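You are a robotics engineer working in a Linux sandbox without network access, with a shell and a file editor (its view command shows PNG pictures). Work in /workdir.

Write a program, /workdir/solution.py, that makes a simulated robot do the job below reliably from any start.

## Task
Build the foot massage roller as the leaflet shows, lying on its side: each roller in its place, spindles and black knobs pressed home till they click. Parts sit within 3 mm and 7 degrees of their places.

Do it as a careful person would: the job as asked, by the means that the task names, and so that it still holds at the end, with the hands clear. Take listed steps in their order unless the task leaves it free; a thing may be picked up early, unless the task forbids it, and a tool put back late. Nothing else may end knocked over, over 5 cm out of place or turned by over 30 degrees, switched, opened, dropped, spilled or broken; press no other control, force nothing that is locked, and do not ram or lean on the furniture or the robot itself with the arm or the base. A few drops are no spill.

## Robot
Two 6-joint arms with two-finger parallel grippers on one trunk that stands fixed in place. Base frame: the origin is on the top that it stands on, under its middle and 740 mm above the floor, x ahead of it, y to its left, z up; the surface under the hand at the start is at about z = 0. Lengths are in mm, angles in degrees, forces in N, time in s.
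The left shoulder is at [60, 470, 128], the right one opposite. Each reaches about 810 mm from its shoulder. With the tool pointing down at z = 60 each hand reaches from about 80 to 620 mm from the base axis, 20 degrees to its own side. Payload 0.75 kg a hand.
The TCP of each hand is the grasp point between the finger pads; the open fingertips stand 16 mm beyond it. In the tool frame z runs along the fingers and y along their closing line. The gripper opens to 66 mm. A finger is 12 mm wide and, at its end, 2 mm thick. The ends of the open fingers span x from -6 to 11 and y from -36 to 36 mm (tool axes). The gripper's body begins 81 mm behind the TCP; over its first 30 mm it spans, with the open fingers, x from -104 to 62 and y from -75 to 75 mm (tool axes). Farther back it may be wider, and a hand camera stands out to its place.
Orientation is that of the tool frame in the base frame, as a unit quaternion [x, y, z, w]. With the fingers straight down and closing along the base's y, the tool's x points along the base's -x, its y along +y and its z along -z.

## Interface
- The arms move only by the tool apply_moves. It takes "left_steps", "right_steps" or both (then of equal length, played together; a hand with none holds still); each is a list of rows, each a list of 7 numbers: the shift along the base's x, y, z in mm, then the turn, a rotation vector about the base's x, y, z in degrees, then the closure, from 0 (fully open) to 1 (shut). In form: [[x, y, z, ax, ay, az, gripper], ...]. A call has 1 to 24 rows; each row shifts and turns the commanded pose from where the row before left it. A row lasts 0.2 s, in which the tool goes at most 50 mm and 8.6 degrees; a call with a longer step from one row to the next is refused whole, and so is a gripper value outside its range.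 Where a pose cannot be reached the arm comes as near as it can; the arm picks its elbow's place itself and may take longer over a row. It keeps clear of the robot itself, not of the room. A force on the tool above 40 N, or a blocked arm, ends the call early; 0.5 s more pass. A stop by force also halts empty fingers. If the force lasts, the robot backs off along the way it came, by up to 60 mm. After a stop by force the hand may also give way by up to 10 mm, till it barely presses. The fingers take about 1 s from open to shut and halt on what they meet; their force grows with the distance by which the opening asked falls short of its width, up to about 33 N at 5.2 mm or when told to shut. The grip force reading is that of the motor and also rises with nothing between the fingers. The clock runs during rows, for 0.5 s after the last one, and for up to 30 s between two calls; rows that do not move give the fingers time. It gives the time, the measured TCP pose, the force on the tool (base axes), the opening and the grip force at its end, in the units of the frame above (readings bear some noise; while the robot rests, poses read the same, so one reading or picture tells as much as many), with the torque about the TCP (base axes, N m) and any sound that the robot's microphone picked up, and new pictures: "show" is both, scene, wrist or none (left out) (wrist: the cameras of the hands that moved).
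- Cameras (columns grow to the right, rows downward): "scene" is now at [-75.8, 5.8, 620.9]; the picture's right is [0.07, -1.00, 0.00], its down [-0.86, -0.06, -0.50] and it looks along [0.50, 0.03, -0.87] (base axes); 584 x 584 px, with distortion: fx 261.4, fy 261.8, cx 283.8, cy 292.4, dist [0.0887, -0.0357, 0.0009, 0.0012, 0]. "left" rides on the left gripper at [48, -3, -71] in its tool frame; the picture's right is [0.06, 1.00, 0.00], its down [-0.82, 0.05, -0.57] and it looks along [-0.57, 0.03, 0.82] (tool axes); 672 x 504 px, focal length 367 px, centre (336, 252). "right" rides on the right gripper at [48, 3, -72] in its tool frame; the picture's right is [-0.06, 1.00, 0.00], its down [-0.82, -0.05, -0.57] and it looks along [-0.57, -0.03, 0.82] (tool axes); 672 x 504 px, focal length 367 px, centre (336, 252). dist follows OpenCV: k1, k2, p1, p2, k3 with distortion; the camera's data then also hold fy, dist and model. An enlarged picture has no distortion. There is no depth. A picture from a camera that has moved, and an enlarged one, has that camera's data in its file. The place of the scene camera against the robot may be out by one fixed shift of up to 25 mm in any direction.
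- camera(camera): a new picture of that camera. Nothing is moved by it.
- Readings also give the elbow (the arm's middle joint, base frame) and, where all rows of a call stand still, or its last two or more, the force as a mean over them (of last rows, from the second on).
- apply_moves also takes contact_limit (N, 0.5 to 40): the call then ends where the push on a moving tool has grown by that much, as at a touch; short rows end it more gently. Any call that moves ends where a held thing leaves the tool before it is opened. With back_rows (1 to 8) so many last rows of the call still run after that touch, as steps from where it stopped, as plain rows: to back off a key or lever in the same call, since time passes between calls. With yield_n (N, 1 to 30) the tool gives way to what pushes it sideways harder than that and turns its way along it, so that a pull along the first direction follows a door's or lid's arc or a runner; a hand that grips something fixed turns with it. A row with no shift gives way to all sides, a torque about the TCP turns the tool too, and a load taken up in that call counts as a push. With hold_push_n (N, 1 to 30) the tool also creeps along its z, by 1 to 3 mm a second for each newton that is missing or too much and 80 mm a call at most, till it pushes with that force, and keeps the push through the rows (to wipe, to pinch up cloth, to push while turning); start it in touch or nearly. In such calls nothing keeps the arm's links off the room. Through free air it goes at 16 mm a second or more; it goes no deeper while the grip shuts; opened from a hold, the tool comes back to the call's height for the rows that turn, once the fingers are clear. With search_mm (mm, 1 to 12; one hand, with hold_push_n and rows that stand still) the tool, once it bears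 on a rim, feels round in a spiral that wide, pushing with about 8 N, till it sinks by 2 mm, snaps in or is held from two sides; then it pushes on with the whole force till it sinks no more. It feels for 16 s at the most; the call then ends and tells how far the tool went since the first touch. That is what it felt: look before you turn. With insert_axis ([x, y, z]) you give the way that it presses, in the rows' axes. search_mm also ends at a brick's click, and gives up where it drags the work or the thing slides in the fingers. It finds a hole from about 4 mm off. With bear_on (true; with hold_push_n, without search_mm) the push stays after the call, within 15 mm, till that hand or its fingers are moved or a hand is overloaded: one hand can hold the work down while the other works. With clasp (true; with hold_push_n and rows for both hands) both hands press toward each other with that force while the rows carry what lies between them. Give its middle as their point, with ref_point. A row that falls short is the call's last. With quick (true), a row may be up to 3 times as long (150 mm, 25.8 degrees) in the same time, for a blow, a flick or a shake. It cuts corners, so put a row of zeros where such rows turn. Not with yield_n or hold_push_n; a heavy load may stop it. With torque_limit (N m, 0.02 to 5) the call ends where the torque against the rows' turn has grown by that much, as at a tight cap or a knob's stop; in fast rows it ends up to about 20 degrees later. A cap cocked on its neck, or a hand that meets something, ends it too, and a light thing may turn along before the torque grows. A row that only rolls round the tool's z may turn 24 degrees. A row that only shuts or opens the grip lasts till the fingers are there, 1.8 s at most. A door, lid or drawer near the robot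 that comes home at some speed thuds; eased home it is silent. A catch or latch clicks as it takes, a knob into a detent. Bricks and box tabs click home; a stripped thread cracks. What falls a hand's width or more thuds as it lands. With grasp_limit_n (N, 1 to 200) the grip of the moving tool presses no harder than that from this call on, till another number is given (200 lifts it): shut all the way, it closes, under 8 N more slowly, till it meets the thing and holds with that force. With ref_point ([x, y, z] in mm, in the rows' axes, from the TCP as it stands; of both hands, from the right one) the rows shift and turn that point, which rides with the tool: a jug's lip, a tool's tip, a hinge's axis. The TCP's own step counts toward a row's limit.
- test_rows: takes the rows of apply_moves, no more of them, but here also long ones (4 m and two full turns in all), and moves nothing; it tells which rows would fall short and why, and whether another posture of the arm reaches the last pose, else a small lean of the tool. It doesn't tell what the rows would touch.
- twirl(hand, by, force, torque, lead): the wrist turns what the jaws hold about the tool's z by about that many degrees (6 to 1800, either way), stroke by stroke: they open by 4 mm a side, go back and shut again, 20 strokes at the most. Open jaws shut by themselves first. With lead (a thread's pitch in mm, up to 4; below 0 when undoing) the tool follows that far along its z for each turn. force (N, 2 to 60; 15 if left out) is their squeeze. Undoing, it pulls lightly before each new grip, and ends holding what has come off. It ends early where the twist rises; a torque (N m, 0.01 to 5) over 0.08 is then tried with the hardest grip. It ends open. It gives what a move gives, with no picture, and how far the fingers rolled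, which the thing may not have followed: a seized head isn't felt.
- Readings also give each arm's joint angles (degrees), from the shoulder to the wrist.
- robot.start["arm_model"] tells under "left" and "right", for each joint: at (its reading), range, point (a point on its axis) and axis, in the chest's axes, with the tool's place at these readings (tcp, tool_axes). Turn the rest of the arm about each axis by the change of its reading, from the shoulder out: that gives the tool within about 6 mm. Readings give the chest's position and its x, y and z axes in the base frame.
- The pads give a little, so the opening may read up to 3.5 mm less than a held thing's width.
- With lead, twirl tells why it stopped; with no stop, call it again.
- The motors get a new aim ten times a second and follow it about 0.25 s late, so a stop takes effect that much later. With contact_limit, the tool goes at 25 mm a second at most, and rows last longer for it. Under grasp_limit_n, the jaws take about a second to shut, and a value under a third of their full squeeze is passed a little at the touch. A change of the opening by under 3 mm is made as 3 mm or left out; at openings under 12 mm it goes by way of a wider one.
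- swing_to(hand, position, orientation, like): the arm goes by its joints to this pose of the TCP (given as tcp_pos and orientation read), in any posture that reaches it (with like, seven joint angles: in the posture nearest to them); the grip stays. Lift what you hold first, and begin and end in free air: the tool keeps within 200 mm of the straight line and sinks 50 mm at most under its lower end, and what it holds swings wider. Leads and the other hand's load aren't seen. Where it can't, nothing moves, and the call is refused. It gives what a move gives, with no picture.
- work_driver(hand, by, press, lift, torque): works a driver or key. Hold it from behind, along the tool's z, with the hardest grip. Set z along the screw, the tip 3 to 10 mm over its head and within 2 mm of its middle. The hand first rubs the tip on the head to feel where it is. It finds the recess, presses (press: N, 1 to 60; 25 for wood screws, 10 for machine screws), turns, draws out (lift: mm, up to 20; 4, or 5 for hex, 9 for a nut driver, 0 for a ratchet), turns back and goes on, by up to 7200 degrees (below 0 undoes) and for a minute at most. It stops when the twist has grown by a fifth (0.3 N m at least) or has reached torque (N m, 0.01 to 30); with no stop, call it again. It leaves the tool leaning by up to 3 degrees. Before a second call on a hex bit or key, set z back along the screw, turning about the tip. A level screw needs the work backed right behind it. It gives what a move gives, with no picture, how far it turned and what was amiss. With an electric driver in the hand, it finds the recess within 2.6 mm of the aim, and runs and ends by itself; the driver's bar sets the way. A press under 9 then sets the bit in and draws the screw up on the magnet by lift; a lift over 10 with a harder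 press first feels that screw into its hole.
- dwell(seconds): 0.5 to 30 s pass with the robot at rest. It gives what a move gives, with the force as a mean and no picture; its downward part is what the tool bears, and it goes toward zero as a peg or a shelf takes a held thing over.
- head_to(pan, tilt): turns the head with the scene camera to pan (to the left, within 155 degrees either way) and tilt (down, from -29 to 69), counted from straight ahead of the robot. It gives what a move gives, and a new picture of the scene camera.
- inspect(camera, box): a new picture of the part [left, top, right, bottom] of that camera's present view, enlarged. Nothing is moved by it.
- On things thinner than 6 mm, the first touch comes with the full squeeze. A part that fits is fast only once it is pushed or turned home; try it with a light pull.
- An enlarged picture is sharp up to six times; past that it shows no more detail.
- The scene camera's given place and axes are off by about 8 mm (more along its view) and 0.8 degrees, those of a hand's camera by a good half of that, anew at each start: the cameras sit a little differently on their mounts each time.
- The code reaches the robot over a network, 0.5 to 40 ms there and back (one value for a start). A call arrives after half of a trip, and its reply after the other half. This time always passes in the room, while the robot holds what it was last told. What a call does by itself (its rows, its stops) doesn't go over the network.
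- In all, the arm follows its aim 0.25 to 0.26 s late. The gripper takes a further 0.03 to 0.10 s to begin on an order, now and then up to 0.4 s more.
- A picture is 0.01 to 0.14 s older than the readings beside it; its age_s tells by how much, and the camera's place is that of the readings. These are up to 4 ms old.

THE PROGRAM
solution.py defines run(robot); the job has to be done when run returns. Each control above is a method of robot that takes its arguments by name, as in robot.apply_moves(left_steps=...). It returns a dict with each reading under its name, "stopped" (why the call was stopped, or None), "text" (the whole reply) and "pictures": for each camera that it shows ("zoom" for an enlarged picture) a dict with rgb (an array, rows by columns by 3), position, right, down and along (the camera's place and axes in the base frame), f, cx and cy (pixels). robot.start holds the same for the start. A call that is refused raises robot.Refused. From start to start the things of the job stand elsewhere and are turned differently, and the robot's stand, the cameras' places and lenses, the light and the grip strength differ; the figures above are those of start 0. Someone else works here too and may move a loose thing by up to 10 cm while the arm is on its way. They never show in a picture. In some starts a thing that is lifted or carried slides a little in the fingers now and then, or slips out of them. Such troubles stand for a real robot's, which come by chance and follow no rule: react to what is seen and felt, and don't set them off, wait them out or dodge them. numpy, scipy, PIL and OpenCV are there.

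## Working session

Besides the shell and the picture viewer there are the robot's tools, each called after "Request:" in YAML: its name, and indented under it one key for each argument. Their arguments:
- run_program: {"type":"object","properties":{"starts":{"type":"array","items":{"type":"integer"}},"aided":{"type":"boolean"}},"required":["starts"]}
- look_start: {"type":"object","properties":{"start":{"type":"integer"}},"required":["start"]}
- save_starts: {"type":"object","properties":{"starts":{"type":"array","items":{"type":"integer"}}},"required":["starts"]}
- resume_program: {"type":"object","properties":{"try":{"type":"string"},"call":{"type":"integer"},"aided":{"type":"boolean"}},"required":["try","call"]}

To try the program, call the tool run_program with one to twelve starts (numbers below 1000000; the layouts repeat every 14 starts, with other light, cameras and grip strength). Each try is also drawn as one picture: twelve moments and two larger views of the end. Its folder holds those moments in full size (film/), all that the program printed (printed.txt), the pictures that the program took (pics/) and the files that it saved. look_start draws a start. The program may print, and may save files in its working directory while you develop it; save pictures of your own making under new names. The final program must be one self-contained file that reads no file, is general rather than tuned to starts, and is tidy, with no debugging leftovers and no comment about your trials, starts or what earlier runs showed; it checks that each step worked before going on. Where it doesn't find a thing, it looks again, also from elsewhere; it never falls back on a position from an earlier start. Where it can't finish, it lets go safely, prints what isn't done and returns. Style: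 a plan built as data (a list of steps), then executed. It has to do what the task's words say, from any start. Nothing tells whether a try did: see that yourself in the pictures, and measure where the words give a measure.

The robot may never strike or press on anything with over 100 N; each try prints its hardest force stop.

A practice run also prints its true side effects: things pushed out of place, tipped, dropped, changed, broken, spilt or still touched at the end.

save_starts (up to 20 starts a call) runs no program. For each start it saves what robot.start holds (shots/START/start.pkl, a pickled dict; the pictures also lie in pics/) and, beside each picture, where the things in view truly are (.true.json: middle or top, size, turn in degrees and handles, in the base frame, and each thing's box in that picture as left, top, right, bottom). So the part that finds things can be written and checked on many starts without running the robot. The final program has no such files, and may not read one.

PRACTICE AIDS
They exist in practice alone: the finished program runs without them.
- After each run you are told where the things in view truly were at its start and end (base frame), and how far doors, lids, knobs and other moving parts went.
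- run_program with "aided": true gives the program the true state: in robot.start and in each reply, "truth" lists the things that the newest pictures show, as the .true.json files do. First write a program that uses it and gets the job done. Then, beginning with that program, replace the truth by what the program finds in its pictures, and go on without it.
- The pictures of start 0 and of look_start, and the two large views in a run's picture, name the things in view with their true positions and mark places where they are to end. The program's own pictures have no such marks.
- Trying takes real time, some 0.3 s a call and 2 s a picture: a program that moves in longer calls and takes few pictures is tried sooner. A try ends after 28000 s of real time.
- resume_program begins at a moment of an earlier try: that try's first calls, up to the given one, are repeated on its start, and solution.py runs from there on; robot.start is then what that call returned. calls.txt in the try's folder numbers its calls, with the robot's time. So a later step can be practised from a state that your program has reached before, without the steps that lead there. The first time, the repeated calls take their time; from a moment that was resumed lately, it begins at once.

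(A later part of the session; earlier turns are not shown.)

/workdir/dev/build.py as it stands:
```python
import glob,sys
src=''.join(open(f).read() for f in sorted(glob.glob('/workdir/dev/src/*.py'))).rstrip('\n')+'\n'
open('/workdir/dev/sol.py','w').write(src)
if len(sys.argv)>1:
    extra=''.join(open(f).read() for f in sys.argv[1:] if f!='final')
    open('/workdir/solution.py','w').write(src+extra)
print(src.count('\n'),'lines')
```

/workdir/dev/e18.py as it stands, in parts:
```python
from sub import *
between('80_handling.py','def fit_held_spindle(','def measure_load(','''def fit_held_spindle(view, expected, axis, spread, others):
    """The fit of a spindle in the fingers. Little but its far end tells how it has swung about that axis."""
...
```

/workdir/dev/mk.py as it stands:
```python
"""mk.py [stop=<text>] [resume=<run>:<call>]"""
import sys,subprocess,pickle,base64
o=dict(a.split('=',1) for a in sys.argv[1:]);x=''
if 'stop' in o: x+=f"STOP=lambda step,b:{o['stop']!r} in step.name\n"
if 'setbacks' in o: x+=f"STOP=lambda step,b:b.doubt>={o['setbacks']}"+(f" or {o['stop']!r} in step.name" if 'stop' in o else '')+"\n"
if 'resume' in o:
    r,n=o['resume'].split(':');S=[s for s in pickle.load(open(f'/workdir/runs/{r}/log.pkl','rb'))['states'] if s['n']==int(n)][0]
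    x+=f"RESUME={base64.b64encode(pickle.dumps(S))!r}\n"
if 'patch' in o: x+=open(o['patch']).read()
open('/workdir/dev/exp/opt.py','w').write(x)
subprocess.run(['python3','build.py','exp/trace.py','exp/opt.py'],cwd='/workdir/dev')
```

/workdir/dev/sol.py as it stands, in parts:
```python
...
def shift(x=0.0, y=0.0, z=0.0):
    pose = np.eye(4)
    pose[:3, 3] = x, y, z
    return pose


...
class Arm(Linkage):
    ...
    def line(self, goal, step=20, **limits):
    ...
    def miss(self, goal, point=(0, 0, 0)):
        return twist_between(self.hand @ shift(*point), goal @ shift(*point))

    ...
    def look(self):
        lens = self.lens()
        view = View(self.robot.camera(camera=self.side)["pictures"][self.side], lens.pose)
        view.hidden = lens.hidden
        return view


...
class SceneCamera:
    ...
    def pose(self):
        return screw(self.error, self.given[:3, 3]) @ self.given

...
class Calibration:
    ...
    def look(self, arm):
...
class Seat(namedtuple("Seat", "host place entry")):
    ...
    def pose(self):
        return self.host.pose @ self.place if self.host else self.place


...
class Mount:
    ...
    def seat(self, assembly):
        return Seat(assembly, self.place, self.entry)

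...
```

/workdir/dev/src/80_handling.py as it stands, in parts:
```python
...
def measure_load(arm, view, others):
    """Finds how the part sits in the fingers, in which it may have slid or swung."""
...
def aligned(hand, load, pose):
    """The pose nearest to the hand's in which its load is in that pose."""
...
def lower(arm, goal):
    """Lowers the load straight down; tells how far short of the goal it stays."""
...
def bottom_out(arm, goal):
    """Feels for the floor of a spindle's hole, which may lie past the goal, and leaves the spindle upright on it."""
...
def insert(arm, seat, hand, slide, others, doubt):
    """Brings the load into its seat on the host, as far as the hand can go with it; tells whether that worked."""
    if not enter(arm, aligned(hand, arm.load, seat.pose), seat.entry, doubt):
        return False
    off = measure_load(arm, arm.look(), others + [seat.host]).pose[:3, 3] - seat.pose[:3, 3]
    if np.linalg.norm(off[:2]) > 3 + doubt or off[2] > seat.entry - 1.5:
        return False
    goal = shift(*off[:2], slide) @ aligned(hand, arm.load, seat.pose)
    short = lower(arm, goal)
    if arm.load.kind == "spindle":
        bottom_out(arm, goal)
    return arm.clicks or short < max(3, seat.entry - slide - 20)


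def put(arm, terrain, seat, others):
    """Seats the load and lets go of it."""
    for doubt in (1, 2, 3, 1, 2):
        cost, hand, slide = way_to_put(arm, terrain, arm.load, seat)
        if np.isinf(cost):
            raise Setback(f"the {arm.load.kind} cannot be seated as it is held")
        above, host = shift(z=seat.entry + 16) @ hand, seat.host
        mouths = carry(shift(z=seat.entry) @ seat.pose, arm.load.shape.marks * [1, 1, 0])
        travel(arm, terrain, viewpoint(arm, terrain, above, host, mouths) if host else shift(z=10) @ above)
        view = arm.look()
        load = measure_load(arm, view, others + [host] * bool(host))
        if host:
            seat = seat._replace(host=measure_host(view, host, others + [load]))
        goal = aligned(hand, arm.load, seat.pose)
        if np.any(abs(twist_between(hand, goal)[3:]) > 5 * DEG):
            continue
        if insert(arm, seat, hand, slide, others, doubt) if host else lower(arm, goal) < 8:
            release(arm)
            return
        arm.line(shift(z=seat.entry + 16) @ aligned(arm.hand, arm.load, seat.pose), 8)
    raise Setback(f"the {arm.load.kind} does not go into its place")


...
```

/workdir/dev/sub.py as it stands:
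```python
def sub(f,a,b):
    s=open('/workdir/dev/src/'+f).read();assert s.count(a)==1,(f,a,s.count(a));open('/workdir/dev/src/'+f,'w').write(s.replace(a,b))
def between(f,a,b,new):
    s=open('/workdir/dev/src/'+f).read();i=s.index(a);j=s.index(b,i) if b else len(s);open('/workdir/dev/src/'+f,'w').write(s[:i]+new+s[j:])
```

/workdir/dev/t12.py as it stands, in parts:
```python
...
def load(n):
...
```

View /workdir/dev/m1.png

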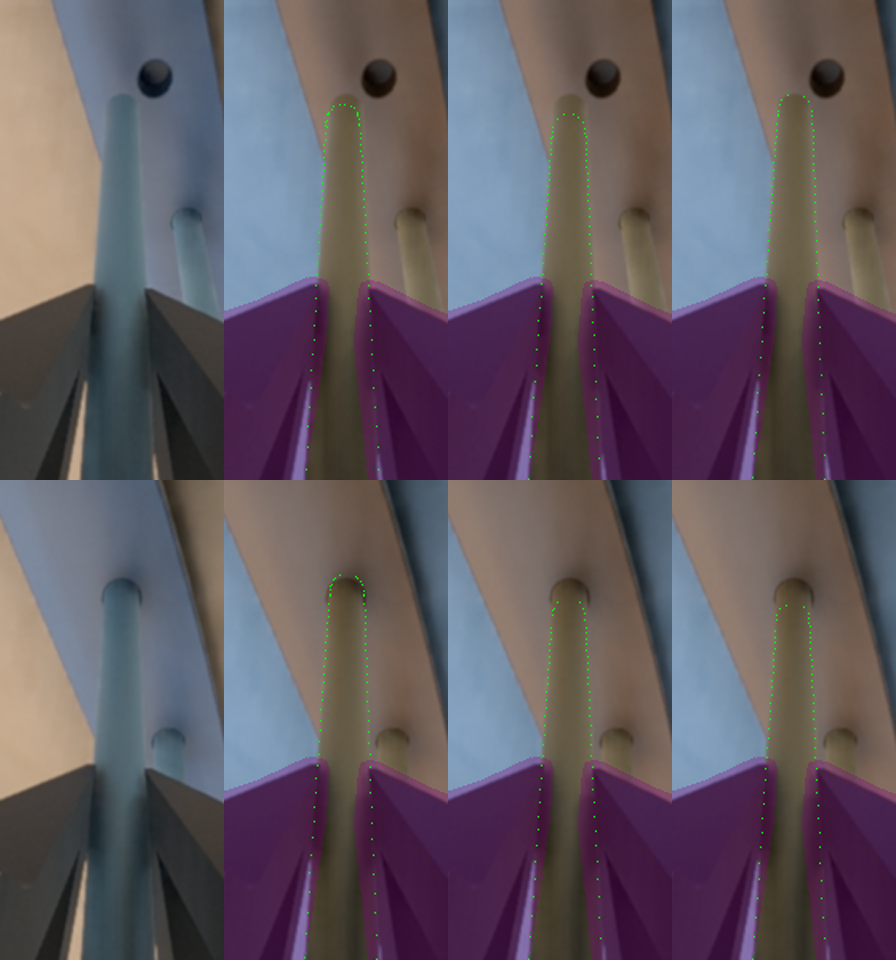

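```bash
cd /workdir/dev; cat > e19.py <<'EOF'
from sub import *
sub('80_handling.py','''    off = measure_load(arm, arm.look(), others + [seat.host]).pose[:3, 3] - seat.pose[:3, 3]
    if np.linalg.norm(off[:2]) > 3 + doubt or off[2] > seat.entry - 1.5:
        return False
    goal = shift(*off[:2], slide) @ aligned(hand, arm.load, seat.pose)
    short = lower(arm, goal)
    if arm.load.kind == "spindle":
        bottom_out(arm, goal)
''','''    sunk = arm.load.kind == "spindle"  # its tip is out of sight now
    if not sunk:
        measure_load(arm, arm.look(), others + [seat.host])
    goal = aligned(hand, arm.load, seat.pose)
    off = -arm.miss(goal, arm.load.pose[:3, 3])[:3]
    if np.linalg.norm(off[:2]) > 3 + doubt or off[2] > seat.entry - 1.5:
        return False
    goal = shift(*off[:2], slide) @ goal
    short = lower(arm, goal)
    if sunk:
        bottom_out(arm, goal)
''')
sub('80_handling.py','''        arm.line(shift(z=seat.entry + 16) @ aligned(arm.hand, arm.load, seat.pose), 8)
''','''        arm.line(shift(z=arm.miss(above)[2]) @ arm.hand, 8)
''')
EOF
python3 e19.py; python3 mk.py setbacks=5 resume=037_start38:199 stop="roller of layer"
```

```text
2079 lines
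```

Request:
resume_program:
  try: "037_start38"
  call: 199

```text
start 38: the program ran to its end; ended at 450 s after 97 calls; force stops 0; side effects: none; picture: runs/039_start38/film.png
truly, at the start (base frame, mm): dark cheek middle [214.0, 143.0, 8.0], turned -122.0 degrees; pale cheek middle [89.0, 149.0, 7.0], turned -88.0 degrees; ball roller middle [199.0, 381.0, 18.0], turned -72.0 degrees; ribbed roller middle [131.0, 289.0, 18.0], turned -90.0 degrees; ball roller middle [227.0, 466.0, 18.0], turned -76.0 degrees; ribbed roller middle [191.0, -43.0, 18.0], turned -69.0 degrees; studded roller middle [64.0, 301.0, 18.0], turned -66.0 degrees; ribbed roller middle [216.0, 291.0, 18.0], turned -67.0 degrees; spool roller middle [97.0, -11.0, 27.0], turned -96.0 degrees; spool roller middle [90.0, -225.0, 27.0], turned -55.0 degrees; studded roller middle [24.0, -102.0, 18.0], turned -112.0 degrees; ball roller middle [219.0, -119.0, 18.0], turned -71.0 degrees; studded roller middle [107.0, -92.0, 18.0], turned -125.0 degrees; wooden spindle middle [360.0, 455.0, 78.0], turned -90.0 degrees; end knob middle [345.0, 71.0, 10.0], turned -109.0 degrees; wooden spindle middle [361.0, 411.0, 78.0], turned -90.0 degrees
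truly, at the end (base frame, mm): dark cheek middle [212.0, 144.0, 8.0], turned -122.0 degrees; pale cheek middle [89.0, 149.0, 7.0], turned -88.0 degrees; ball roller middle [199.0, 381.0, 18.0], turned -72.0 degrees; ribbed roller middle [131.0, 289.0, 18.0], turned -90.0 degrees; ball roller middle [227.0, 466.0, 18.0], turned -76.0 degrees; ribbed roller middle [191.0, -43.0, 18.0], turned -69.0 degrees; studded roller middle [64.0, 301.0, 18.0], turned -66.0 degrees; ribbed roller middle [216.0, 291.0, 18.0], turned -67.0 degrees; spool roller middle [97.0, -11.0, 27.0], turned -96.0 degrees; spool roller middle [90.0, -225.0, 27.0], turned -55.0 degrees; studded roller middle [24.0, -102.0, 18.0], turned -112.0 degrees; ball roller middle [219.0, -119.0, 18.0], turned -71.0 degrees; studded roller middle [107.0, -92.0, 18.0], turned -125.0 degrees; wooden spindle middle [175.0, 79.0, 76.0], turned -157.0 degrees; end knob middle [345.0, 71.0, 10.0], turned -109.0 degrees; wooden spindle middle [255.0, 205.0, 76.0], turned -171.0 degrees
halted
```

```bash
cd /workdir/runs/039_start38; grep -v "settled\|dip \|wiggle" trace.txt | cut -c1-150 | head -50
```

```text
 202     0     measure_piece spindle e0.91 c0.92 s1.00 d[ 1.1 -5.9 -0. ][5. 1. 0.]
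 202     0   REVIEW changed 2
 203     0     measure_piece spindle e0.92 c0.93 s1.00 d[ 1.1 -5.9 -0. ][5. 1. 0.]
 203     0   survey 20 missing {} lying [] cheek [222.3 146.6  -0. ] pieces 2
 203     0 STEP spindle 2 (cpu 2 mem 217)
 203     0   move spindle [240.7 159.3  77.4] left tilt0 J[-61.7   7.5 102.4   0.   75.1  70.3] -> dark cheek [239.6 165.3   5.5]
 207   340     spot spindle e0.82 c0.73 s1.00 d[-1.3 -1.1 -0.2][-1.3  0.2  0. ]
 210   344     spot spindle e0.94 c0.88 s1.00 d[-0.  -0.7 -0. ][-0.4  0.1  0. ]
 214   349    took gap 8.4
 217   352     measure_load spindle e0.94 c0.65 s0.61 d[ 0.9  3.4 -0.2][ 2.2 -0.4  0. ]
 217   352       swing [-0.  -0.1 -0.3][ 0.1 -0.1  0. ] tip [229.2 169.5  35.4]
 217   352     measure_host dark cheek e0.87 c0.89 s0.47 d[0. 1. 0.][-0.1 -0.2 -0.1]
 223   358    enter True miss[ 1.4 -2.6  6.3 -1.6 -1.6  0.8] F1.8
 224   359    lowered miss[ 0.   0.2 -0.7 -1.4 -1.5  0.7] F3.1 J[-59.1   3.4 107.7  -3.8  69.4  54.8]
 227   362    bottomed miss[0.  1.9 0.1 0.4 0.4 0.4] F2.3
 235   372     measure_piece spindle e0.92 c0.94 s1.00 d[0.1 0.1 0. ][-0.   0.1 -0. ]
 235   372   survey 19 missing {} lying [] cheek [221.5 147.9  -0. ] pieces 3
 235   372 STEP pressing home spindle 2 (cpu 4 mem 217)
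 238   378     measure_host dark cheek e0.90 c0.90 s1.09 d[-0.2 -0.4 -0.3][ 0.1 -0.5 -0. ]
 238   378     measure_piece spindle e0.91 c0.90 s1.00 d[-0.1  0.  -0. ][ 0.  -0.1 -0. ]
 241   382    bear_down left [237.6 166.6 150.4] J[-59.8   1.6 100.5  -1.3  80.3 -59. ] F4.9
 244   384    ! snap None
 249   392   survey 19 missing {} lying [] cheek [221.6 147.9  -0. ] pieces 3
 249   392 STEP spindle 1 (cpu 5 mem 217)
 249   392   move spindle [362.6 417.3  78.3] left tilt0 J[-10.9  -5.5 118.1  -1.4  67.3  19.3] -> dark cheek [260.1 212.3   5.6]
 252   396     spot spindle e0.85 c0.68 s1.00 d[-0.6  0.5  0.1][-0.4  0.1  0. ]
 254   398     spot spindle e0.89 c0.76 s1.00 d[-0.2  0.3  0.7][ 0.  -0.1  0. ]
 258   403    took gap 8.7
 261   409     measure_load spindle e0.94 c0.89 s0.63 d[-0.2  0.2  0.3][-0.3  0.3  0. ]
 261   409       swing [0.1 0.4 0.2][ 0.1 -0.  -0. ] tip [248.  215.   33.1]
 261   409     measure_host dark cheek e0.87 c0.94 s0.92 d[-0.2  0.1  0.1][-0.1 -0.2 -0.1]
 271   419    enter True miss[-0.7  2.4  7.4 -1.6 -0.9 -1.8] F3.8
 272   420    lowered miss[-0.2  0.6  0.4 -1.7 -1.1 -0.6] F5.7 J[-53.8   0.7 111.5  -1.   70.   57.2]
 274   421    bottomed miss[-0.9  1.3  0.3  0.4  0.4  0.1] F4.4
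 281   430     measure_piece spindle e0.92 c0.95 s1.00 d[0.3 0.1 0. ][-0.2  0.2 -0. ]
 281   430   survey 18 missing {} lying [] cheek [221.5 145.9  -0. ] pieces 4
 281   430 STEP pressing home spindle 1 (cpu 8 mem 218)
 284   436     measure_host dark cheek e0.85 c0.89 s0.86 d[-0.3  0.2 -0. ][ 0.1 -0.5 -0.3]
 284   436     measure_piece spindle e0.89 c0.95 s1.00 d[-0.1  0.1 -0. ][ 0.  -0.1 -0. ]
 288   440    bear_down left [259.6 209.1 150.9] J[-52.5  -2.7 105.5  -1.7  79.4 -51.5] F5.0
 291   443    ! snap None
 296   450   survey 18 missing {} lying [] cheek [221.4 145.9  -0. ] pieces 4
 296   450 STEP the ball roller of layer 1 on spindle 1 (cpu 9 mem 218)
```

```bash
cd /workdir/dev; python3 mk.py setbacks=5; cp -r src src_bak2; df -h /workdir | tail -1
```

```text
2079 lines
/dev/vda        252G  3.6G   78G   5% /
```

Request:
run_program:
  starts: [42,43,44,45,47,48,49,51,52,53,54,55]

```text
start 42: the program ran to its end; ended at 1302 s after 913 calls; force stops 0; side effects: none; picture: runs/040_start42/film.png
truly, at the start (base frame, mm): dark cheek middle [242.0, 9.0, 8.0], turned -96.0 degrees; pale cheek middle [130.0, 3.0, 7.0], turned -86.0 degrees; ball roller middle [153.0, 160.0, 18.0], turned -69.0 degrees; ribbed roller middle [81.0, 200.0, 18.0], turned -96.0 degrees; ball roller middle [183.0, 381.0, 18.0], turned -92.0 degrees; ribbed roller middle [235.0, -130.0, 18.0], turned -108.0 degrees; studded roller middle [55.0, 262.0, 18.0], turned -114.0 degrees; ribbed roller middle [248.0, 189.0, 18.0], turned -68.0 degrees; spool roller middle [99.0, -160.0, 27.0], turned -112.0 degrees; spool roller middle [127.0, -300.0, 27.0], turned -117.0 degrees; studded roller middle [-15.0, -129.0, 18.0], turned -88.0 degrees;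 ball roller middle [251.0, -198.0, 18.0], turned -98.0 degrees; studded roller middle [183.0, -234.0, 18.0], turned -85.0 degrees; wooden spindle middle [349.0, 325.0, 78.0], turned -94.0 degrees; end knob middle [352.0, -104.0, 10.0], turned -111.0 degrees; wooden spindle middle [346.0, 281.0, 78.0], turned -94.0 degrees
truly, at the end (base frame, mm): dark cheek middle [239.0, 4.0, 8.0], turned -94.0 degrees; pale cheek middle [239.0, 4.0, 131.0], turned -94.0 degrees; ball roller middle [247.0, 78.0, 34.0], turned -57.0 degrees; ribbed roller middle [247.0, 78.0, 70.0], turned -21.0 degrees; ball roller middle [247.0, 78.0, 106.0], turned 64.0 degrees; ribbed roller middle [249.0, 28.0, 106.0], turned -160.0 degrees; studded roller middle [248.0, 28.0, 70.0], turned -38.0 degrees; ribbed roller middle [249.0, 28.0, 34.0], turned -128.0 degrees; spool roller middle [245.0, -22.0, 97.0], turned -172.0 degrees; spool roller middle [246.0, -22.0, 43.0], turned -84.0 degrees; studded roller middle [237.0, -72.0, 106.0], turned -123.0 degrees; ball roller middle [237.0, -71.0, 70.0], turned -82.0 degrees; studded roller middle [237.0, -71.0, 34.0], turned -43.0 degrees; wooden spindle middle [237.0, -71.0, 76.0], turned -102.0 degrees; end knob middle [249.0, 28.0, 148.0], turned -138.0 degrees; end knob middle [247.0, 78.0, 148.0], turned -80.0 degrees
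The foot massage roller is built.

start 43: the program ran to its end; ended at 1454 s after 1010 calls; force stops 0; side effects: none; picture: runs/040_start43/film.png
truly, at the start (base frame, mm): dark cheek middle [234.0, -5.0, 8.0], turned -96.0 degrees; pale cheek middle [97.0, 17.0, 7.0], turned -93.0 degrees; ball roller middle [110.0, 186.0, 18.0], turned -108.0 degrees; ribbed roller middle [207.0, 135.0, 18.0], turned -69.0 degrees; ball roller middle [122.0, 342.0, 18.0], turned -106.0 degrees; ribbed roller middle [232.0, -159.0, 18.0], turned -125.0 degrees; studded roller middle [133.0, 274.0, 18.0], turned -88.0 degrees; ribbed roller middle [209.0, 206.0, 18.0], turned -101.0 degrees; spool roller middle [96.0, -164.0, 27.0], turned -81.0 degrees; spool roller middle [17.0, -277.0, 27.0], turned -117.0 degrees; studded roller middle [10.0, -111.0, 18.0], turned -114.0 degrees; ball roller middle [190.0, -235.0, 18.0], turned -101.0 degrees; studded roller middle [181.0, -322.0, 18.0], turned -88.0 degrees; wooden spindle middle [299.0, 300.0, 78.0], turned -80.0 degrees; end knob middle [368.0, -61.0, 10.0], turned -115.0 degrees; wooden spindle middle [306.0, 257.0, 78.0], turned -80.0 degrees
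truly, at the end (base frame, mm): dark cheek middle [231.0, 1.0, 8.0], turned -95.0 degrees; pale cheek middle [231.0, 1.0, 131.0], turned -95.0 degrees; ball roller middle [241.0, 76.0, 34.0], turned -77.0 degrees; ribbed roller middle [240.0, 75.0, 70.0], turned 178.0 degrees; ribbed roller middle [242.0, 26.0, 106.0], turned -173.0 degrees; studded roller middle [242.0, 26.0, 70.0], turned -138.0 degrees; ribbed roller middle [242.0, 25.0, 34.0], turned -161.0 degrees; spool roller middle [238.0, -24.0, 43.0], turned -146.0 degrees; spool roller middle [237.0, -24.0, 97.0], turned 152.0 degrees; studded roller middle [227.0, -74.0, 106.0], turned -166.0 degrees; ball roller middle [228.0, -74.0, 70.0], turned -91.0 degrees; studded roller middle [228.0, -73.0, 34.0], turned -122.0 degrees; end knob middle [241.0, 76.0, 148.0], turned -160.0 degrees; wooden spindle middle [237.0, -24.0, 76.0], turned -65.0 degrees; end knob middle [237.0, -24.0, 148.0], turned -28.0 degrees; end knob middle [242.0, 26.0, 148.0], turned -154.0 degrees
spindle 1: the spindle is no longer where it was
the ribbed roller of layer 2 on spindle 1: the ribbed roller is no longer where it was
The foot massage roller is built.

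start 44: the program ran to its end; ended at 1380 s after 965 calls; force stops 0; side effects: none; picture: runs/040_start44/film.png
truly, at the start (base frame, mm): dark cheek middle [198.0, 13.0, 8.0], turned -83.0 degrees; pale cheek middle [107.0, 42.0, 7.0], turned -86.0 degrees; ball roller middle [279.0, 300.0, 18.0], turned -83.0 degrees; ribbed roller middle [113.0, 208.0, 18.0], turned -92.0 degrees; ball roller middle [22.0, 303.0, 18.0], turned -117.0 degrees; ribbed roller middle [222.0, -154.0, 18.0], turned -80.0 degrees; studded roller middle [170.0, 279.0, 18.0], turned -99.0 degrees; ribbed roller middle [211.0, 157.0, 18.0], turned -67.0 degrees; spool roller middle [156.0, -137.0, 27.0], turned -83.0 degrees; spool roller middle [130.0, -323.0, 27.0], turned -114.0 degrees; studded roller middle [73.0, -242.0, 18.0], turned -89.0 degrees; ball roller middle [240.0, -224.0, 18.0], turned -72.0 degrees; studded roller middle [227.0, -342.0, 18.0], turned -82.0 degrees; wooden spindle middle [361.0, 348.0, 78.0], turned -92.0 degrees; end knob middle [339.0, -48.0, 10.0], turned -85.0 degrees; wooden spindle middle [360.0, 304.0, 78.0], turned -92.0 degrees
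truly, at the end (base frame, mm): dark cheek middle [198.0, 10.0, 8.0], turned -80.0 degrees; pale cheek middle [198.0, 10.0, 131.0], turned -80.0 degrees; ball roller middle [188.0, 85.0, 34.0], turned -100.0 degrees; ribbed roller middle [188.0, 84.0, 70.0], turned -53.0 degrees; ribbed roller middle [201.0, 37.0, 106.0], turned -107.0 degrees; studded roller middle [202.0, 37.0, 70.0], turned -103.0 degrees; ribbed roller middle [202.0, 37.0, 34.0], turned -173.0 degrees; spool roller middle [211.0, -12.0, 43.0], turned -93.0 degrees; spool roller middle [211.0, -13.0, 97.0], turned -77.0 degrees; studded roller middle [214.0, -62.0, 106.0], turned -149.0 degrees; ball roller middle [215.0, -62.0, 70.0], turned -81.0 degrees; studded roller middle [215.0, -63.0, 34.0], turned -38.0 degrees; wooden spindle middle [215.0, -63.0, 76.0], turned -119.0 degrees; end knob middle [188.0, 85.0, 148.0], turned -126.0 degrees; end knob middle [202.0, 37.0, 148.0], turned 37.0 degrees; end knob middle [211.0, -13.0, 148.0], turned 64.0 degrees
the ball roller of layer 2 on spindle 4: the ball roller is no longer where it was
The foot massage roller is built.

start 45: the program ran to its end; ended at 1342 s after 963 calls; force stops 0; side effects: none; picture: runs/040_start45/film.png
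truly, at the start (base frame, mm): dark cheek middle [234.0, 12.0, 8.0], turned -101.0 degrees; pale cheek middle [107.0, -9.0, 7.0], turned -90.0 degrees; ball roller middle [187.0, 200.0, 18.0], turned -66.0 degrees; ribbed roller middle [85.0, 186.0, 18.0], turned -112.0 degrees; ball roller middle [231.0, 357.0, 18.0], turned -76.0 degrees; ribbed roller middle [185.0, -156.0, 18.0], turned -82.0 degrees; studded roller middle [187.0, 280.0, 18.0], turned -112.0 degrees; ribbed roller middle [264.0, 161.0, 18.0], turned -69.0 degrees; spool roller middle [69.0, -153.0, 27.0], turned -62.0 degrees; spool roller middle [41.0, -253.0, 27.0], turned -57.0 degrees; studded roller middle [147.0, -235.0, 18.0], turned -97.0 degrees; ball roller middle [244.0, -216.0, 18.0], turned -75.0 degrees; studded roller middle [201.0, -299.0, 18.0], turned -93.0 degrees; wooden spindle middle [338.0, 345.0, 78.0], turned -92.0 degrees; end knob middle [327.0, -132.0, 10.0], turned -96.0 degrees; wooden spindle middle [337.0, 301.0, 78.0], turned -92.0 degrees
truly, at the end (base frame, mm): dark cheek middle [232.0, 11.0, 8.0], turned -102.0 degrees; pale cheek middle [232.0, 12.0, 131.0], turned -102.0 degrees; ball roller middle [250.0, 83.0, 34.0], turned -79.0 degrees; ribbed roller middle [250.0, 83.0, 70.0], turned -71.0 degrees; ball roller middle [251.0, 83.0, 106.0], turned -145.0 degrees; ribbed roller middle [245.0, 33.0, 106.0], turned -148.0 degrees; studded roller middle [245.0, 33.0, 70.0], turned -179.0 degrees; ribbed roller middle [245.0, 33.0, 34.0], turned 131.0 degrees; spool roller middle [234.0, -15.0, 43.0], turned -123.0 degrees; spool roller middle [235.0, -15.0, 97.0], turned -136.0 degrees; studded roller middle [220.0, -63.0, 34.0], turned -98.0 degrees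; ball roller middle [220.0, -63.0, 70.0], turned -58.0 degrees; studded roller middle [220.0, -63.0, 106.0], turned -103.0 degrees; end knob middle [250.0, 84.0, 148.0], turned -139.0 degrees; end knob middle [245.0, 34.0, 148.0], turned -167.0 degrees; end knob middle [235.0, -15.0, 148.0], turned -109.0 degrees
The foot massage roller is built.

start 47: the program ran to its end; ended at 1539 s after 1067 calls; force stops 0; side effects: none; picture: runs/040_start47/film.png
truly, at the start (base frame, mm): dark cheek middle [225.0, -6.0, 8.0], turned -79.0 degrees; pale cheek middle [102.0, -75.0, 7.0], turned -87.0 degrees; ball roller middle [196.0, 312.0, 18.0], turned -117.0 degrees; ribbed roller middle [43.0, 124.0, 18.0], turned -71.0 degrees; ball roller middle [194.0, 214.0, 18.0], turned -95.0 degrees; ribbed roller middle [194.0, -163.0, 18.0], turned -81.0 degrees; studded roller middle [21.0, 246.0, 18.0], turned -104.0 degrees; ribbed roller middle [126.0, 188.0, 18.0], turned -75.0 degrees; spool roller middle [29.0, -111.0, 27.0], turned -79.0 degrees; spool roller middle [222.0, -355.0, 27.0], turned -114.0 degrees; studded roller middle [57.0, -229.0, 18.0], turned -99.0 degrees; ball roller middle [187.0, -238.0, 18.0], turned -80.0 degrees; studded roller middle [205.0, -296.0, 18.0], turned -72.0 degrees; wooden spindle middle [330.0, 307.0, 78.0], turned -105.0 degrees; end knob middle [253.0, -191.0, 10.0], turned -76.0 degrees; wooden spindle middle [318.0, 265.0, 78.0], turned -105.0 degrees
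truly, at the end (base frame, mm): dark cheek middle [225.0, -9.0, 8.0], turned -79.0 degrees; pale cheek middle [224.0, -9.0, 131.0], turned -79.0 degrees; ribbed roller middle [227.0, 17.0, 106.0], turned 16.0 degrees; ball roller middle [214.0, 65.0, 34.0], turned -90.0 degrees; ribbed roller middle [214.0, 65.0, 70.0], turned -112.0 degrees; studded roller middle [242.0, -81.0, 106.0], turned -32.0 degrees; ribbed roller middle [228.0, 17.0, 34.0], turned 18.0 degrees; spool roller middle [237.0, -32.0, 97.0], turned -142.0 degrees; spool roller middle [238.0, -32.0, 43.0], turned -47.0 degrees; studded roller middle [228.0, 17.0, 70.0], turned -158.0 degrees; ball roller middle [243.0, -82.0, 70.0], turned -53.0 degrees; studded roller middle [242.0, -82.0, 34.0], turned -41.0 degrees; wooden spindle middle [242.0, -82.0, 76.0], turned -88.0 degrees; end knob middle [238.0, -32.0, 148.0], turned -16.0 degrees; wooden spindle middle [238.0, -32.0, 76.0], turned -86.0 degrees; end knob middle [242.0, -82.0, 148.0], turned -102.0 degrees
The foot massage roller is built.

start 48: the program ran to its end; ended at 1367 s after 984 calls; force stops 0; side effects: none; picture: runs/040_start48/film.png
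truly, at the start (base frame, mm): dark cheek middle [268.0, 44.0, 8.0], turned -94.0 degrees; pale cheek middle [161.0, 43.0, 7.0], turned -102.0 degrees; ball roller middle [217.0, 285.0, 18.0], turned -105.0 degrees; ribbed roller middle [66.0, 182.0, 18.0], turned -115.0 degrees; ball roller middle [23.0, 298.0, 18.0], turned -107.0 degrees; ribbed roller middle [235.0, -138.0, 18.0], turned -108.0 degrees; studded roller middle [138.0, 263.0, 18.0], turned -63.0 degrees; ribbed roller middle [180.0, 200.0, 18.0], turned -97.0 degrees; spool roller middle [8.0, -95.0, 27.0], turned -64.0 degrees; spool roller middle [156.0, -309.0, 27.0], turned -106.0 degrees; studded roller middle [126.0, -106.0, 18.0], turned -61.0 degrees; ball roller middle [205.0, -202.0, 18.0], turned -92.0 degrees; studded roller middle [105.0, -231.0, 18.0], turned -53.0 degrees; wooden spindle middle [322.0, 372.0, 78.0], turned -103.0 degrees; end knob middle [311.0, -87.0, 10.0], turned -96.0 degrees; wooden spindle middle [312.0, 329.0, 78.0], turned -103.0 degrees
truly, at the end (base frame, mm): dark cheek middle [265.0, 48.0, 8.0], turned -93.0 degrees; pale cheek middle [264.0, 48.0, 131.0], turned -93.0 degrees; ball roller middle [272.0, 123.0, 34.0], turned -158.0 degrees; ribbed roller middle [272.0, 122.0, 70.0], turned -69.0 degrees; ball roller middle [271.0, 123.0, 106.0], turned -15.0 degrees; ribbed roller middle [274.0, 73.0, 106.0], turned -160.0 degrees; studded roller middle [275.0, 72.0, 70.0], turned -109.0 degrees; ribbed roller middle [275.0, 72.0, 34.0], turned -36.0 degrees; spool roller middle [271.0, 23.0, 97.0], turned -124.0 degrees; spool roller middle [272.0, 22.0, 43.0], turned 20.0 degrees; studded roller middle [265.0, -27.0, 34.0], turned -86.0 degrees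; ball roller middle [265.0, -27.0, 70.0], turned -29.0 degrees; studded roller middle [265.0, -28.0, 106.0], turned -134.0 degrees; end knob middle [274.0, 72.0, 148.0], turned -147.0 degrees; end knob middle [272.0, 22.0, 148.0], turned -142.0 degrees; end knob middle [265.0, -27.0, 148.0], turned 18.0 degrees
The foot massage roller is built.

start 49: the program ran to its end; ended at 1373 s after 941 calls; force stops 0; side effects: none; picture: runs/040_start49/film.png
truly, at the start (base frame, mm): dark cheek middle [209.0, -1.0, 8.0], turned -81.0 degrees; pale cheek middle [101.0, 18.0, 7.0], turned -91.0 degrees; ball roller middle [205.0, 254.0, 18.0], turned -116.0 degrees; ribbed roller middle [64.0, 176.0, 18.0], turned -95.0 degrees; ball roller middle [30.0, 260.0, 18.0], turned -122.0 degrees; ribbed roller middle [126.0, -155.0, 18.0], turned -88.0 degrees; studded roller middle [166.0, 328.0, 18.0], turned -107.0 degrees; ribbed roller middle [211.0, 171.0, 18.0], turned -75.0 degrees; spool roller middle [27.0, -100.0, 27.0], turned -102.0 degrees; spool roller middle [-2.0, -276.0, 27.0], turned -124.0 degrees; studded roller middle [52.0, -192.0, 18.0], turned -96.0 degrees; ball roller middle [224.0, -216.0, 18.0], turned -106.0 degrees; studded roller middle [353.0, -258.0, 18.0], turned -65.0 degrees; wooden spindle middle [343.0, 213.0, 78.0], turned -107.0 degrees; end knob middle [304.0, -37.0, 10.0], turned -82.0 degrees; wooden spindle middle [330.0, 171.0, 78.0], turned -107.0 degrees
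truly, at the end (base frame, mm): dark cheek middle [208.0, -2.0, 8.0], turned -81.0 degrees; pale cheek middle [208.0, -2.0, 131.0], turned -81.0 degrees; ball roller middle [200.0, 72.0, 34.0], turned -117.0 degrees; ribbed roller middle [200.0, 74.0, 70.0], turned -64.0 degrees; ribbed roller middle [212.0, 25.0, 106.0], turned -159.0 degrees; studded roller middle [212.0, 24.0, 70.0], turned -111.0 degrees; ribbed roller middle [212.0, 24.0, 34.0], turned -80.0 degrees; spool roller middle [220.0, -25.0, 43.0], turned -160.0 degrees; spool roller middle [220.0, -26.0, 97.0], turned 144.0 degrees; studded roller middle [222.0, -76.0, 106.0], turned -149.0 degrees; ball roller middle [223.0, -76.0, 70.0], turned -70.0 degrees; studded roller middle [223.0, -75.0, 34.0], turned -46.0 degrees; end knob middle [223.0, -75.0, 148.0], turned -59.0 degrees; end knob middle [212.0, 24.0, 148.0], turned -75.0 degrees; end knob middle [220.0, -25.0, 148.0], turned -8.0 degrees; end knob middle [199.0, 73.0, 148.0], turned -135.0 degrees
The foot massage roller is built.

start 51: the program ran to its end; ended at 1511 s after 1061 calls; force stops 0; side effects: none; picture: runs/040_start51/film.png
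truly, at the start (base frame, mm): dark cheek middle [228.0, 16.0, 8.0], turned -85.0 degrees; pale cheek middle [102.0, -19.0, 7.0], turned -93.0 degrees; ball roller middle [225.0, 256.0, 18.0], turned -118.0 degrees; ribbed roller middle [131.0, 204.0, 18.0], turned -86.0 degrees; ball roller middle [35.0, 324.0, 18.0], turned -81.0 degrees; ribbed roller middle [250.0, -160.0, 18.0], turned -98.0 degrees; studded roller middle [23.0, 197.0, 18.0], turned -105.0 degrees; ribbed roller middle [99.0, 125.0, 18.0], turned -125.0 degrees; spool roller middle [72.0, -163.0, 27.0], turned -76.0 degrees; spool roller middle [52.0, -271.0, 27.0], turned -124.0 degrees; studded roller middle [134.0, -194.0, 18.0], turned -114.0 degrees; ball roller middle [249.0, -231.0, 18.0], turned -86.0 degrees; studded roller middle [148.0, -336.0, 18.0], turned -114.0 degrees; wooden spindle middle [329.0, 299.0, 78.0], turned -94.0 degrees; end knob middle [333.0, -34.0, 10.0], turned -80.0 degrees; wooden spindle middle [326.0, 255.0, 78.0], turned -94.0 degrees
truly, at the end (base frame, mm): dark cheek middle [223.0, 10.0, 8.0], turned -87.0 degrees; pale cheek middle [222.0, 10.0, 131.0], turned -87.0 degrees; ball roller middle [224.0, 84.0, 34.0], turned -169.0 degrees; ribbed roller middle [231.0, 35.0, 34.0], turned -45.0 degrees; ball roller middle [223.0, 85.0, 106.0], turned 19.0 degrees; ribbed roller middle [230.0, 35.0, 106.0], turned -133.0 degrees; studded roller middle [230.0, -65.0, 106.0], turned -166.0 degrees; ribbed roller middle [223.0, 85.0, 70.0], turned -95.0 degrees; spool roller middle [232.0, -15.0, 97.0], turned -136.0 degrees; spool roller middle [232.0, -15.0, 43.0], turned 164.0 degrees; studded roller middle [230.0, -65.0, 34.0], turned -124.0 degrees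; ball roller middle [230.0, -66.0, 70.0], turned -57.0 degrees; studded roller middle [231.0, 35.0, 70.0], turned 114.0 degrees; end knob middle [223.0, 85.0, 148.0], turned -83.0 degrees; end knob middle [233.0, -15.0, 148.0], turned -93.0 degrees; end knob middle [230.0, 35.0, 148.0], turned 22.0 degrees
the studded roller of layer 3 on spindle 4: the dark cheek is not where it was
The foot massage roller is built.

start 52: the program ran to its end; ended at 1328 s after 949 calls; force stops 0; side effects: none; picture: runs/040_start52/film.png
truly, at the start (base frame, mm): dark cheek middle [214.0, 143.0, 8.0], turned -122.0 degrees; pale cheek middle [89.0, 149.0, 7.0], turned -88.0 degrees; ball roller middle [199.0, 381.0, 18.0], turned -72.0 degrees; ribbed roller middle [131.0, 289.0, 18.0], turned -90.0 degrees; ball roller middle [227.0, 466.0, 18.0], turned -76.0 degrees; ribbed roller middle [191.0, -43.0, 18.0], turned -69.0 degrees; studded roller middle [64.0, 301.0, 18.0], turned -66.0 degrees; ribbed roller middle [216.0, 291.0, 18.0], turned -67.0 degrees; spool roller middle [97.0, -11.0, 27.0], turned -96.0 degrees; spool roller middle [90.0, -225.0, 27.0], turned -55.0 degrees; studded roller middle [24.0, -102.0, 18.0], turned -112.0 degrees; ball roller middle [219.0, -119.0, 18.0], turned -71.0 degrees; studded roller middle [107.0, -92.0, 18.0], turned -125.0 degrees; wooden spindle middle [360.0, 455.0, 78.0], turned -90.0 degrees; end knob middle [345.0, 71.0, 10.0], turned -109.0 degrees; wooden spindle middle [361.0, 411.0, 78.0], turned -90.0 degrees
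truly, at the end (base frame, mm): dark cheek middle [215.0, 142.0, 8.0], turned -125.0 degrees; pale cheek middle [215.0, 143.0, 131.0], turned -125.0 degrees; ball roller middle [176.0, 78.0, 70.0], turned -154.0 degrees; ribbed roller middle [260.0, 201.0, 70.0], turned -37.0 degrees; studded roller middle [237.0, 157.0, 70.0], turned 27.0 degrees; ribbed roller middle [237.0, 157.0, 34.0], turned -139.0 degrees; spool roller middle [209.0, 116.0, 97.0], turned -146.0 degrees; spool roller middle [208.0, 116.0, 43.0], turned -72.0 degrees; ball roller middle [261.0, 202.0, 34.0], turned -96.0 degrees; studded roller middle [175.0, 78.0, 34.0], turned -167.0 degrees; end knob middle [261.0, 202.0, 148.0], turned -106.0 degrees; end knob middle [236.0, 158.0, 148.0], turned -46.0 degrees; end knob middle [176.0, 78.0, 148.0], turned -82.0 degrees; end knob middle [208.0, 116.0, 148.0], turned -68.0 degrees; spindle rack middle [360.0, 389.0, 20.0], turned -90.0 degrees
The foot massage roller is built.

start 53: the program ran to its end; ended at 1534 s after 1037 calls; force stops 0; side effects: none; picture: runs/040_start53/film.png
truly, at the start (base frame, mm): dark cheek middle [186.0, -20.0, 8.0], turned -103.0 degrees; pale cheek middle [90.0, -25.0, 7.0], turned -90.0 degrees; ball roller middle [201.0, 245.0, 18.0], turned -75.0 degrees; ribbed roller middle [90.0, 162.0, 18.0], turned -95.0 degrees; ball roller middle [31.0, 291.0, 18.0], turned -117.0 degrees; ribbed roller middle [288.0, -88.0, 18.0], turned -91.0 degrees; studded roller middle [122.0, 242.0, 18.0], turned -125.0 degrees; ribbed roller middle [212.0, 142.0, 18.0], turned -81.0 degrees; spool roller middle [17.0, -95.0, 27.0], turned -84.0 degrees; spool roller middle [18.0, -313.0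, 27.0], turned -81.0 degrees; studded roller middle [-7.0, -198.0, 18.0], turned -115.0 degrees; ball roller middle [243.0, -259.0, 18.0], turned -63.0 degrees; studded roller middle [122.0, -301.0, 18.0], turned -74.0 degrees; wooden spindle middle [298.0, 210.0, 78.0], turned -73.0 degrees; end knob middle [386.0, -148.0, 10.0], turned -90.0 degrees; wooden spindle middle [310.0, 168.0, 78.0], turned -73.0 degrees
truly, at the end (base frame, mm): dark cheek middle [165.0, -72.0, 8.0], turned -101.0 degrees; pale cheek middle [165.0, -71.0, 131.0], turned -101.0 degrees; ball roller middle [183.0, 0.0, 34.0], turned -86.0 degrees; ribbed roller middle [178.0, -50.0, 106.0], turned -40.0 degrees; ball roller middle [183.0, 1.0, 106.0], turned -30.0 degrees; ribbed roller middle [178.0, -49.0, 34.0], turned -82.0 degrees; studded roller middle [178.0, -49.0, 70.0], turned -90.0 degrees; ribbed roller middle [182.0, 1.0, 70.0], turned -93.0 degrees; spool roller middle [169.0, -98.0, 43.0], turned -80.0 degrees; spool roller middle [170.0, -98.0, 97.0], turned -125.0 degrees; studded roller middle [155.0, -146.0, 106.0], turned -175.0 degrees; ball roller middle [154.0, -147.0, 70.0], turned -78.0 degrees; studded roller middle [155.0, -146.0, 34.0], turned -113.0 degrees; end knob middle [183.0, 1.0, 148.0], turned -46.0 degrees; wooden spindle middle [178.0, -49.0, 76.0], turned -114.0 degrees; end knob middle [155.0, -146.0, 148.0], turned -100.0 degrees
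pressing home spindle 1: the dark cheek is not where it was
pressing home spindle 1: the dark cheek is not where it was
The foot massage roller is built.

start 54: the program ran to its end; ended at 1444 s after 961 calls; force stops 0; side effects: none; picture: runs/040_start54/film.png
truly, at the start (base frame, mm): dark cheek middle [234.0, -39.0, 8.0], turned -105.0 degrees; pale cheek middle [116.0, -11.0, 7.0], turned -76.0 degrees; ball roller middle [230.0, 110.0, 18.0], turned -76.0 degrees; ribbed roller middle [100.0, 166.0, 18.0], turned -109.0 degrees; ball roller middle [48.0, 230.0, 18.0], turned -84.0 degrees; ribbed roller middle [339.0, -67.0, 18.0], turned -55.0 degrees; studded roller middle [135.0, 257.0, 18.0], turned -54.0 degrees; ribbed roller middle [320.0, 126.0, 18.0], turned -92.0 degrees; spool roller middle [24.0, -126.0, 27.0], turned -87.0 degrees; spool roller middle [4.0, -244.0, 27.0], turned -91.0 degrees; studded roller middle [139.0, -158.0, 18.0], turned -94.0 degrees; ball roller middle [225.0, -213.0, 18.0], turned -104.0 degrees; studded roller middle [83.0, -269.0, 18.0], turned -124.0 degrees; wooden spindle middle [307.0, 323.0, 78.0], turned -70.0 degrees; end knob middle [172.0, -223.0, 10.0], turned -67.0 degrees; wooden spindle middle [322.0, 281.0, 78.0], turned -70.0 degrees
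truly, at the end (base frame, mm): dark cheek middle [232.0, -47.0, 8.0], turned -104.0 degrees; pale cheek middle [232.0, -48.0, 131.0], turned -104.0 degrees; ball roller middle [254.0, 25.0, 34.0], turned -73.0 degrees; ribbed roller middle [246.0, -25.0, 106.0], turned -46.0 degrees; ball roller middle [254.0, 24.0, 106.0], turned -26.0 degrees; ribbed roller middle [246.0, -25.0, 34.0], turned -9.0 degrees; studded roller middle [246.0, -25.0, 70.0], turned 17.0 degrees; ribbed roller middle [254.0, 25.0, 70.0], turned -61.0 degrees; spool roller middle [234.0, -73.0, 43.0], turned -82.0 degrees; spool roller middle [234.0, -74.0, 97.0], turned -119.0 degrees; studded roller middle [218.0, -121.0, 34.0], turned -162.0 degrees; ball roller middle [217.0, -120.0, 70.0], turned -82.0 degrees; studded roller middle [218.0, -121.0, 106.0], turned 105.0 degrees; end knob middle [217.0, -121.0, 148.0], turned 180.0 degrees; wooden spindle middle [234.0, -73.0, 76.0], turned -73.0 degrees; end knob middle [246.0, -25.0, 148.0], turned -120.0 degrees
laying out the parts: the pale cheek slipped out of the fingers
The foot massage roller is built.

start 55: the program ran to its end; ended at 1192 s after 791 calls; force stops 0; side effects: none; picture: runs/040_start55/film.png
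truly, at the start (base frame, mm): dark cheek middle [146.0, -2.0, 8.0], turned 88.0 degrees; pale cheek middle [253.0, -5.0, 7.0], turned 107.0 degrees; ball roller middle [127.0, -222.0, 18.0], turned 109.0 degrees; ribbed roller middle [236.0, -148.0, 18.0], turned 56.0 degrees; ball roller middle [252.0, -278.0, 18.0], turned 90.0 degrees; ribbed roller middle [193.0, 182.0, 18.0], turned 120.0 degrees; studded roller middle [306.0, -218.0, 18.0], turned 98.0 degrees; ribbed roller middle [77.0, -55.0, 18.0], turned 94.0 degrees; spool roller middle [358.0, 80.0, 27.0], turned 95.0 degrees; spool roller middle [245.0, 332.0, 27.0], turned 123.0 degrees; studded roller middle [98.0, 272.0, 18.0], turned 80.0 degrees; ball roller middle [126.0, 153.0, 18.0], turned 125.0 degrees; studded roller middle [236.0, 254.0, 18.0], turned 121.0 degrees; wooden spindle middle [40.0, -256.0, 78.0], turned 90.0 degrees; end knob middle [75.0, 80.0, 10.0], turned 63.0 degrees; wooden spindle middle [40.0, -212.0, 78.0], turned 90.0 degrees
truly, at the end (base frame, mm): dark cheek middle [243.0, 6.0, 8.0], turned 75.0 degrees; pale cheek middle [242.0, 5.0, 131.0], turned 75.0 degrees; ball roller middle [220.0, -66.0, 106.0], turned 8.0 degrees; ribbed roller middle [228.0, -17.0, 34.0], turned -28.0 degrees; ball roller middle [220.0, -65.0, 34.0], turned 124.0 degrees; ribbed roller middle [228.0, -17.0, 106.0], turned 162.0 degrees; studded roller middle [228.0, -16.0, 70.0], turned 103.0 degrees; ribbed roller middle [220.0, -65.0, 70.0], turned 159.0 degrees; spool roller middle [242.0, 32.0, 43.0], turned 52.0 degrees; spool roller middle [241.0, 32.0, 97.0], turned 33.0 degrees; studded roller middle [259.0, 79.0, 106.0], turned 174.0 degrees; ball roller middle [259.0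, 79.0, 70.0], turned -175.0 degrees; studded roller middle [259.0, 79.0, 34.0], turned 47.0 degrees; wooden spindle middle [259.0, 79.0, 76.0], turned 43.0 degrees; end knob middle [75.0, 79.0, 10.0], turned 63.0 degrees; wooden spindle middle [241.0, 32.0, 76.0], turned 73.0 degrees
knob 1: the left arm finds no way there
knob 1: the left arm finds no way there
knob 1: the left arm finds no way there
knob 1: the left arm finds no way there
knob 1: the left arm finds no way there
knob 1: the left arm finds no way there
knob 1: the left arm finds no way there
knob 1: the left arm finds no way there
Not done: knob 1; pressing home knob 1; knob 2; pressing home knob 2; knob 3; pressing home knob 3; knob 4; pressing home knob 4
```

```bash
cd /workdir/runs/040_start55; grep -v "settled\|dip \|wiggle" trace.txt | cut -c1-170 | tail -32
```

```text
 741  1122    lowered miss[ 0.7 -0.5 -0.5 -0.2  0.1  0.1] F3.3 J[-62.5  12.5  95.9  -1.   62.   13. ]
 750  1132     measure_piece studded roller e0.84 c0.76 s1.00 d[-0.1  0.2 -0. ][ 0. -0.  0.]
 750  1132   survey 7 missing {} lying [] cheek [237.6   4.9  -0.3] pieces 15
 750  1132 STEP the pale cheek (cpu 129 mem 240)
 750  1132   move pale cheek [ 261.1 -362.1    6.7] right tilt10 J[ 34.2 -12.1 148.1 -10.2  35.6  52. ] -> dark cheek [237.6   5.2 123.7]
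 753  1138     spot pale cheek e0.90 c0.88 s0.68 d[-0.6  0.3 -1.4][-0.  -0.1  0. ]
 755  1141     spot pale cheek e0.89 c0.92 s0.69 d[ 0.1 -0.4 -0.2][-0.1 -0.1 -0.1]
 758  1146    took gap 42.0
 762  1152     measure_load pale cheek e0.86 c0.84 s0.59 d[ 0.1 -1.1  0.3][ 0.3 -0.1  0.2]
 762  1152     measure_host dark cheek e0.70 c0.78 s1.00 d[ 0.2 -0.7  1.7][-0.   0.  -0.1]
 765  1156    enter True miss[-0.3  0.2  5.5  0.7  0.3 -0.2] F1.0
 766  1156     measure_load pale cheek e0.88 c0.87 s0.61 d[-0.1 -0.1  0.1][-0.   0.1  0. ]
 768  1158    lowered miss[ 0.6 -0.2  1.  -0.1  0.3  0. ] F1.2 J[69.8 24.3 72.3  0.8 72.5 -1.3]
 777  1168     measure_piece pale cheek e0.79 c0.89 s1.04 d[-0.  -0.3 -0.5][ 0.2  0.4 -0.1]
 777  1168   survey 6 missing {} lying [] cheek [237.4   4.8  -0.3] pieces 16
 777  1168 STEP knob 1 (cpu 131 mem 240)
 777  1168   move knob [73.2 78.4  9.5] left tilt30 J[-73.5  22.2 107.5 -31.4  62.3 119.4] -> dark cheek [217.3 -67.2 139.3]
 783  1181     spot knob e0.89 c0.81 s1.00 d[-0.3 -0.8  0.1][-0.   0.1  0. ]
 785  1183     spot knob e0.86 c0.88 s1.00 d[ 0.1 -0.4  0.3][-0.  0. -0.]
 788  1188    took gap 22.6
 788  1188   SETBACK the left arm finds no way there
 788  1188   SETBACK the left arm finds no way there
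 788  1188   SETBACK the left arm finds no way there
 788  1188   SETBACK the left arm finds no way there
 788  1188   SETBACK the left arm finds no way there
 788  1188   SETBACK the left arm finds no way there
 788  1188   SETBACK the left arm finds no way there
 788  1188   SETBACK the left arm finds no way there
 788  1188   SETBACK the left arm finds no way there
 788  1188   SETBACK the left arm finds no way there
 788  1188   SET_DOWN
 791  1192   SETBACK the left arm finds no way there
```

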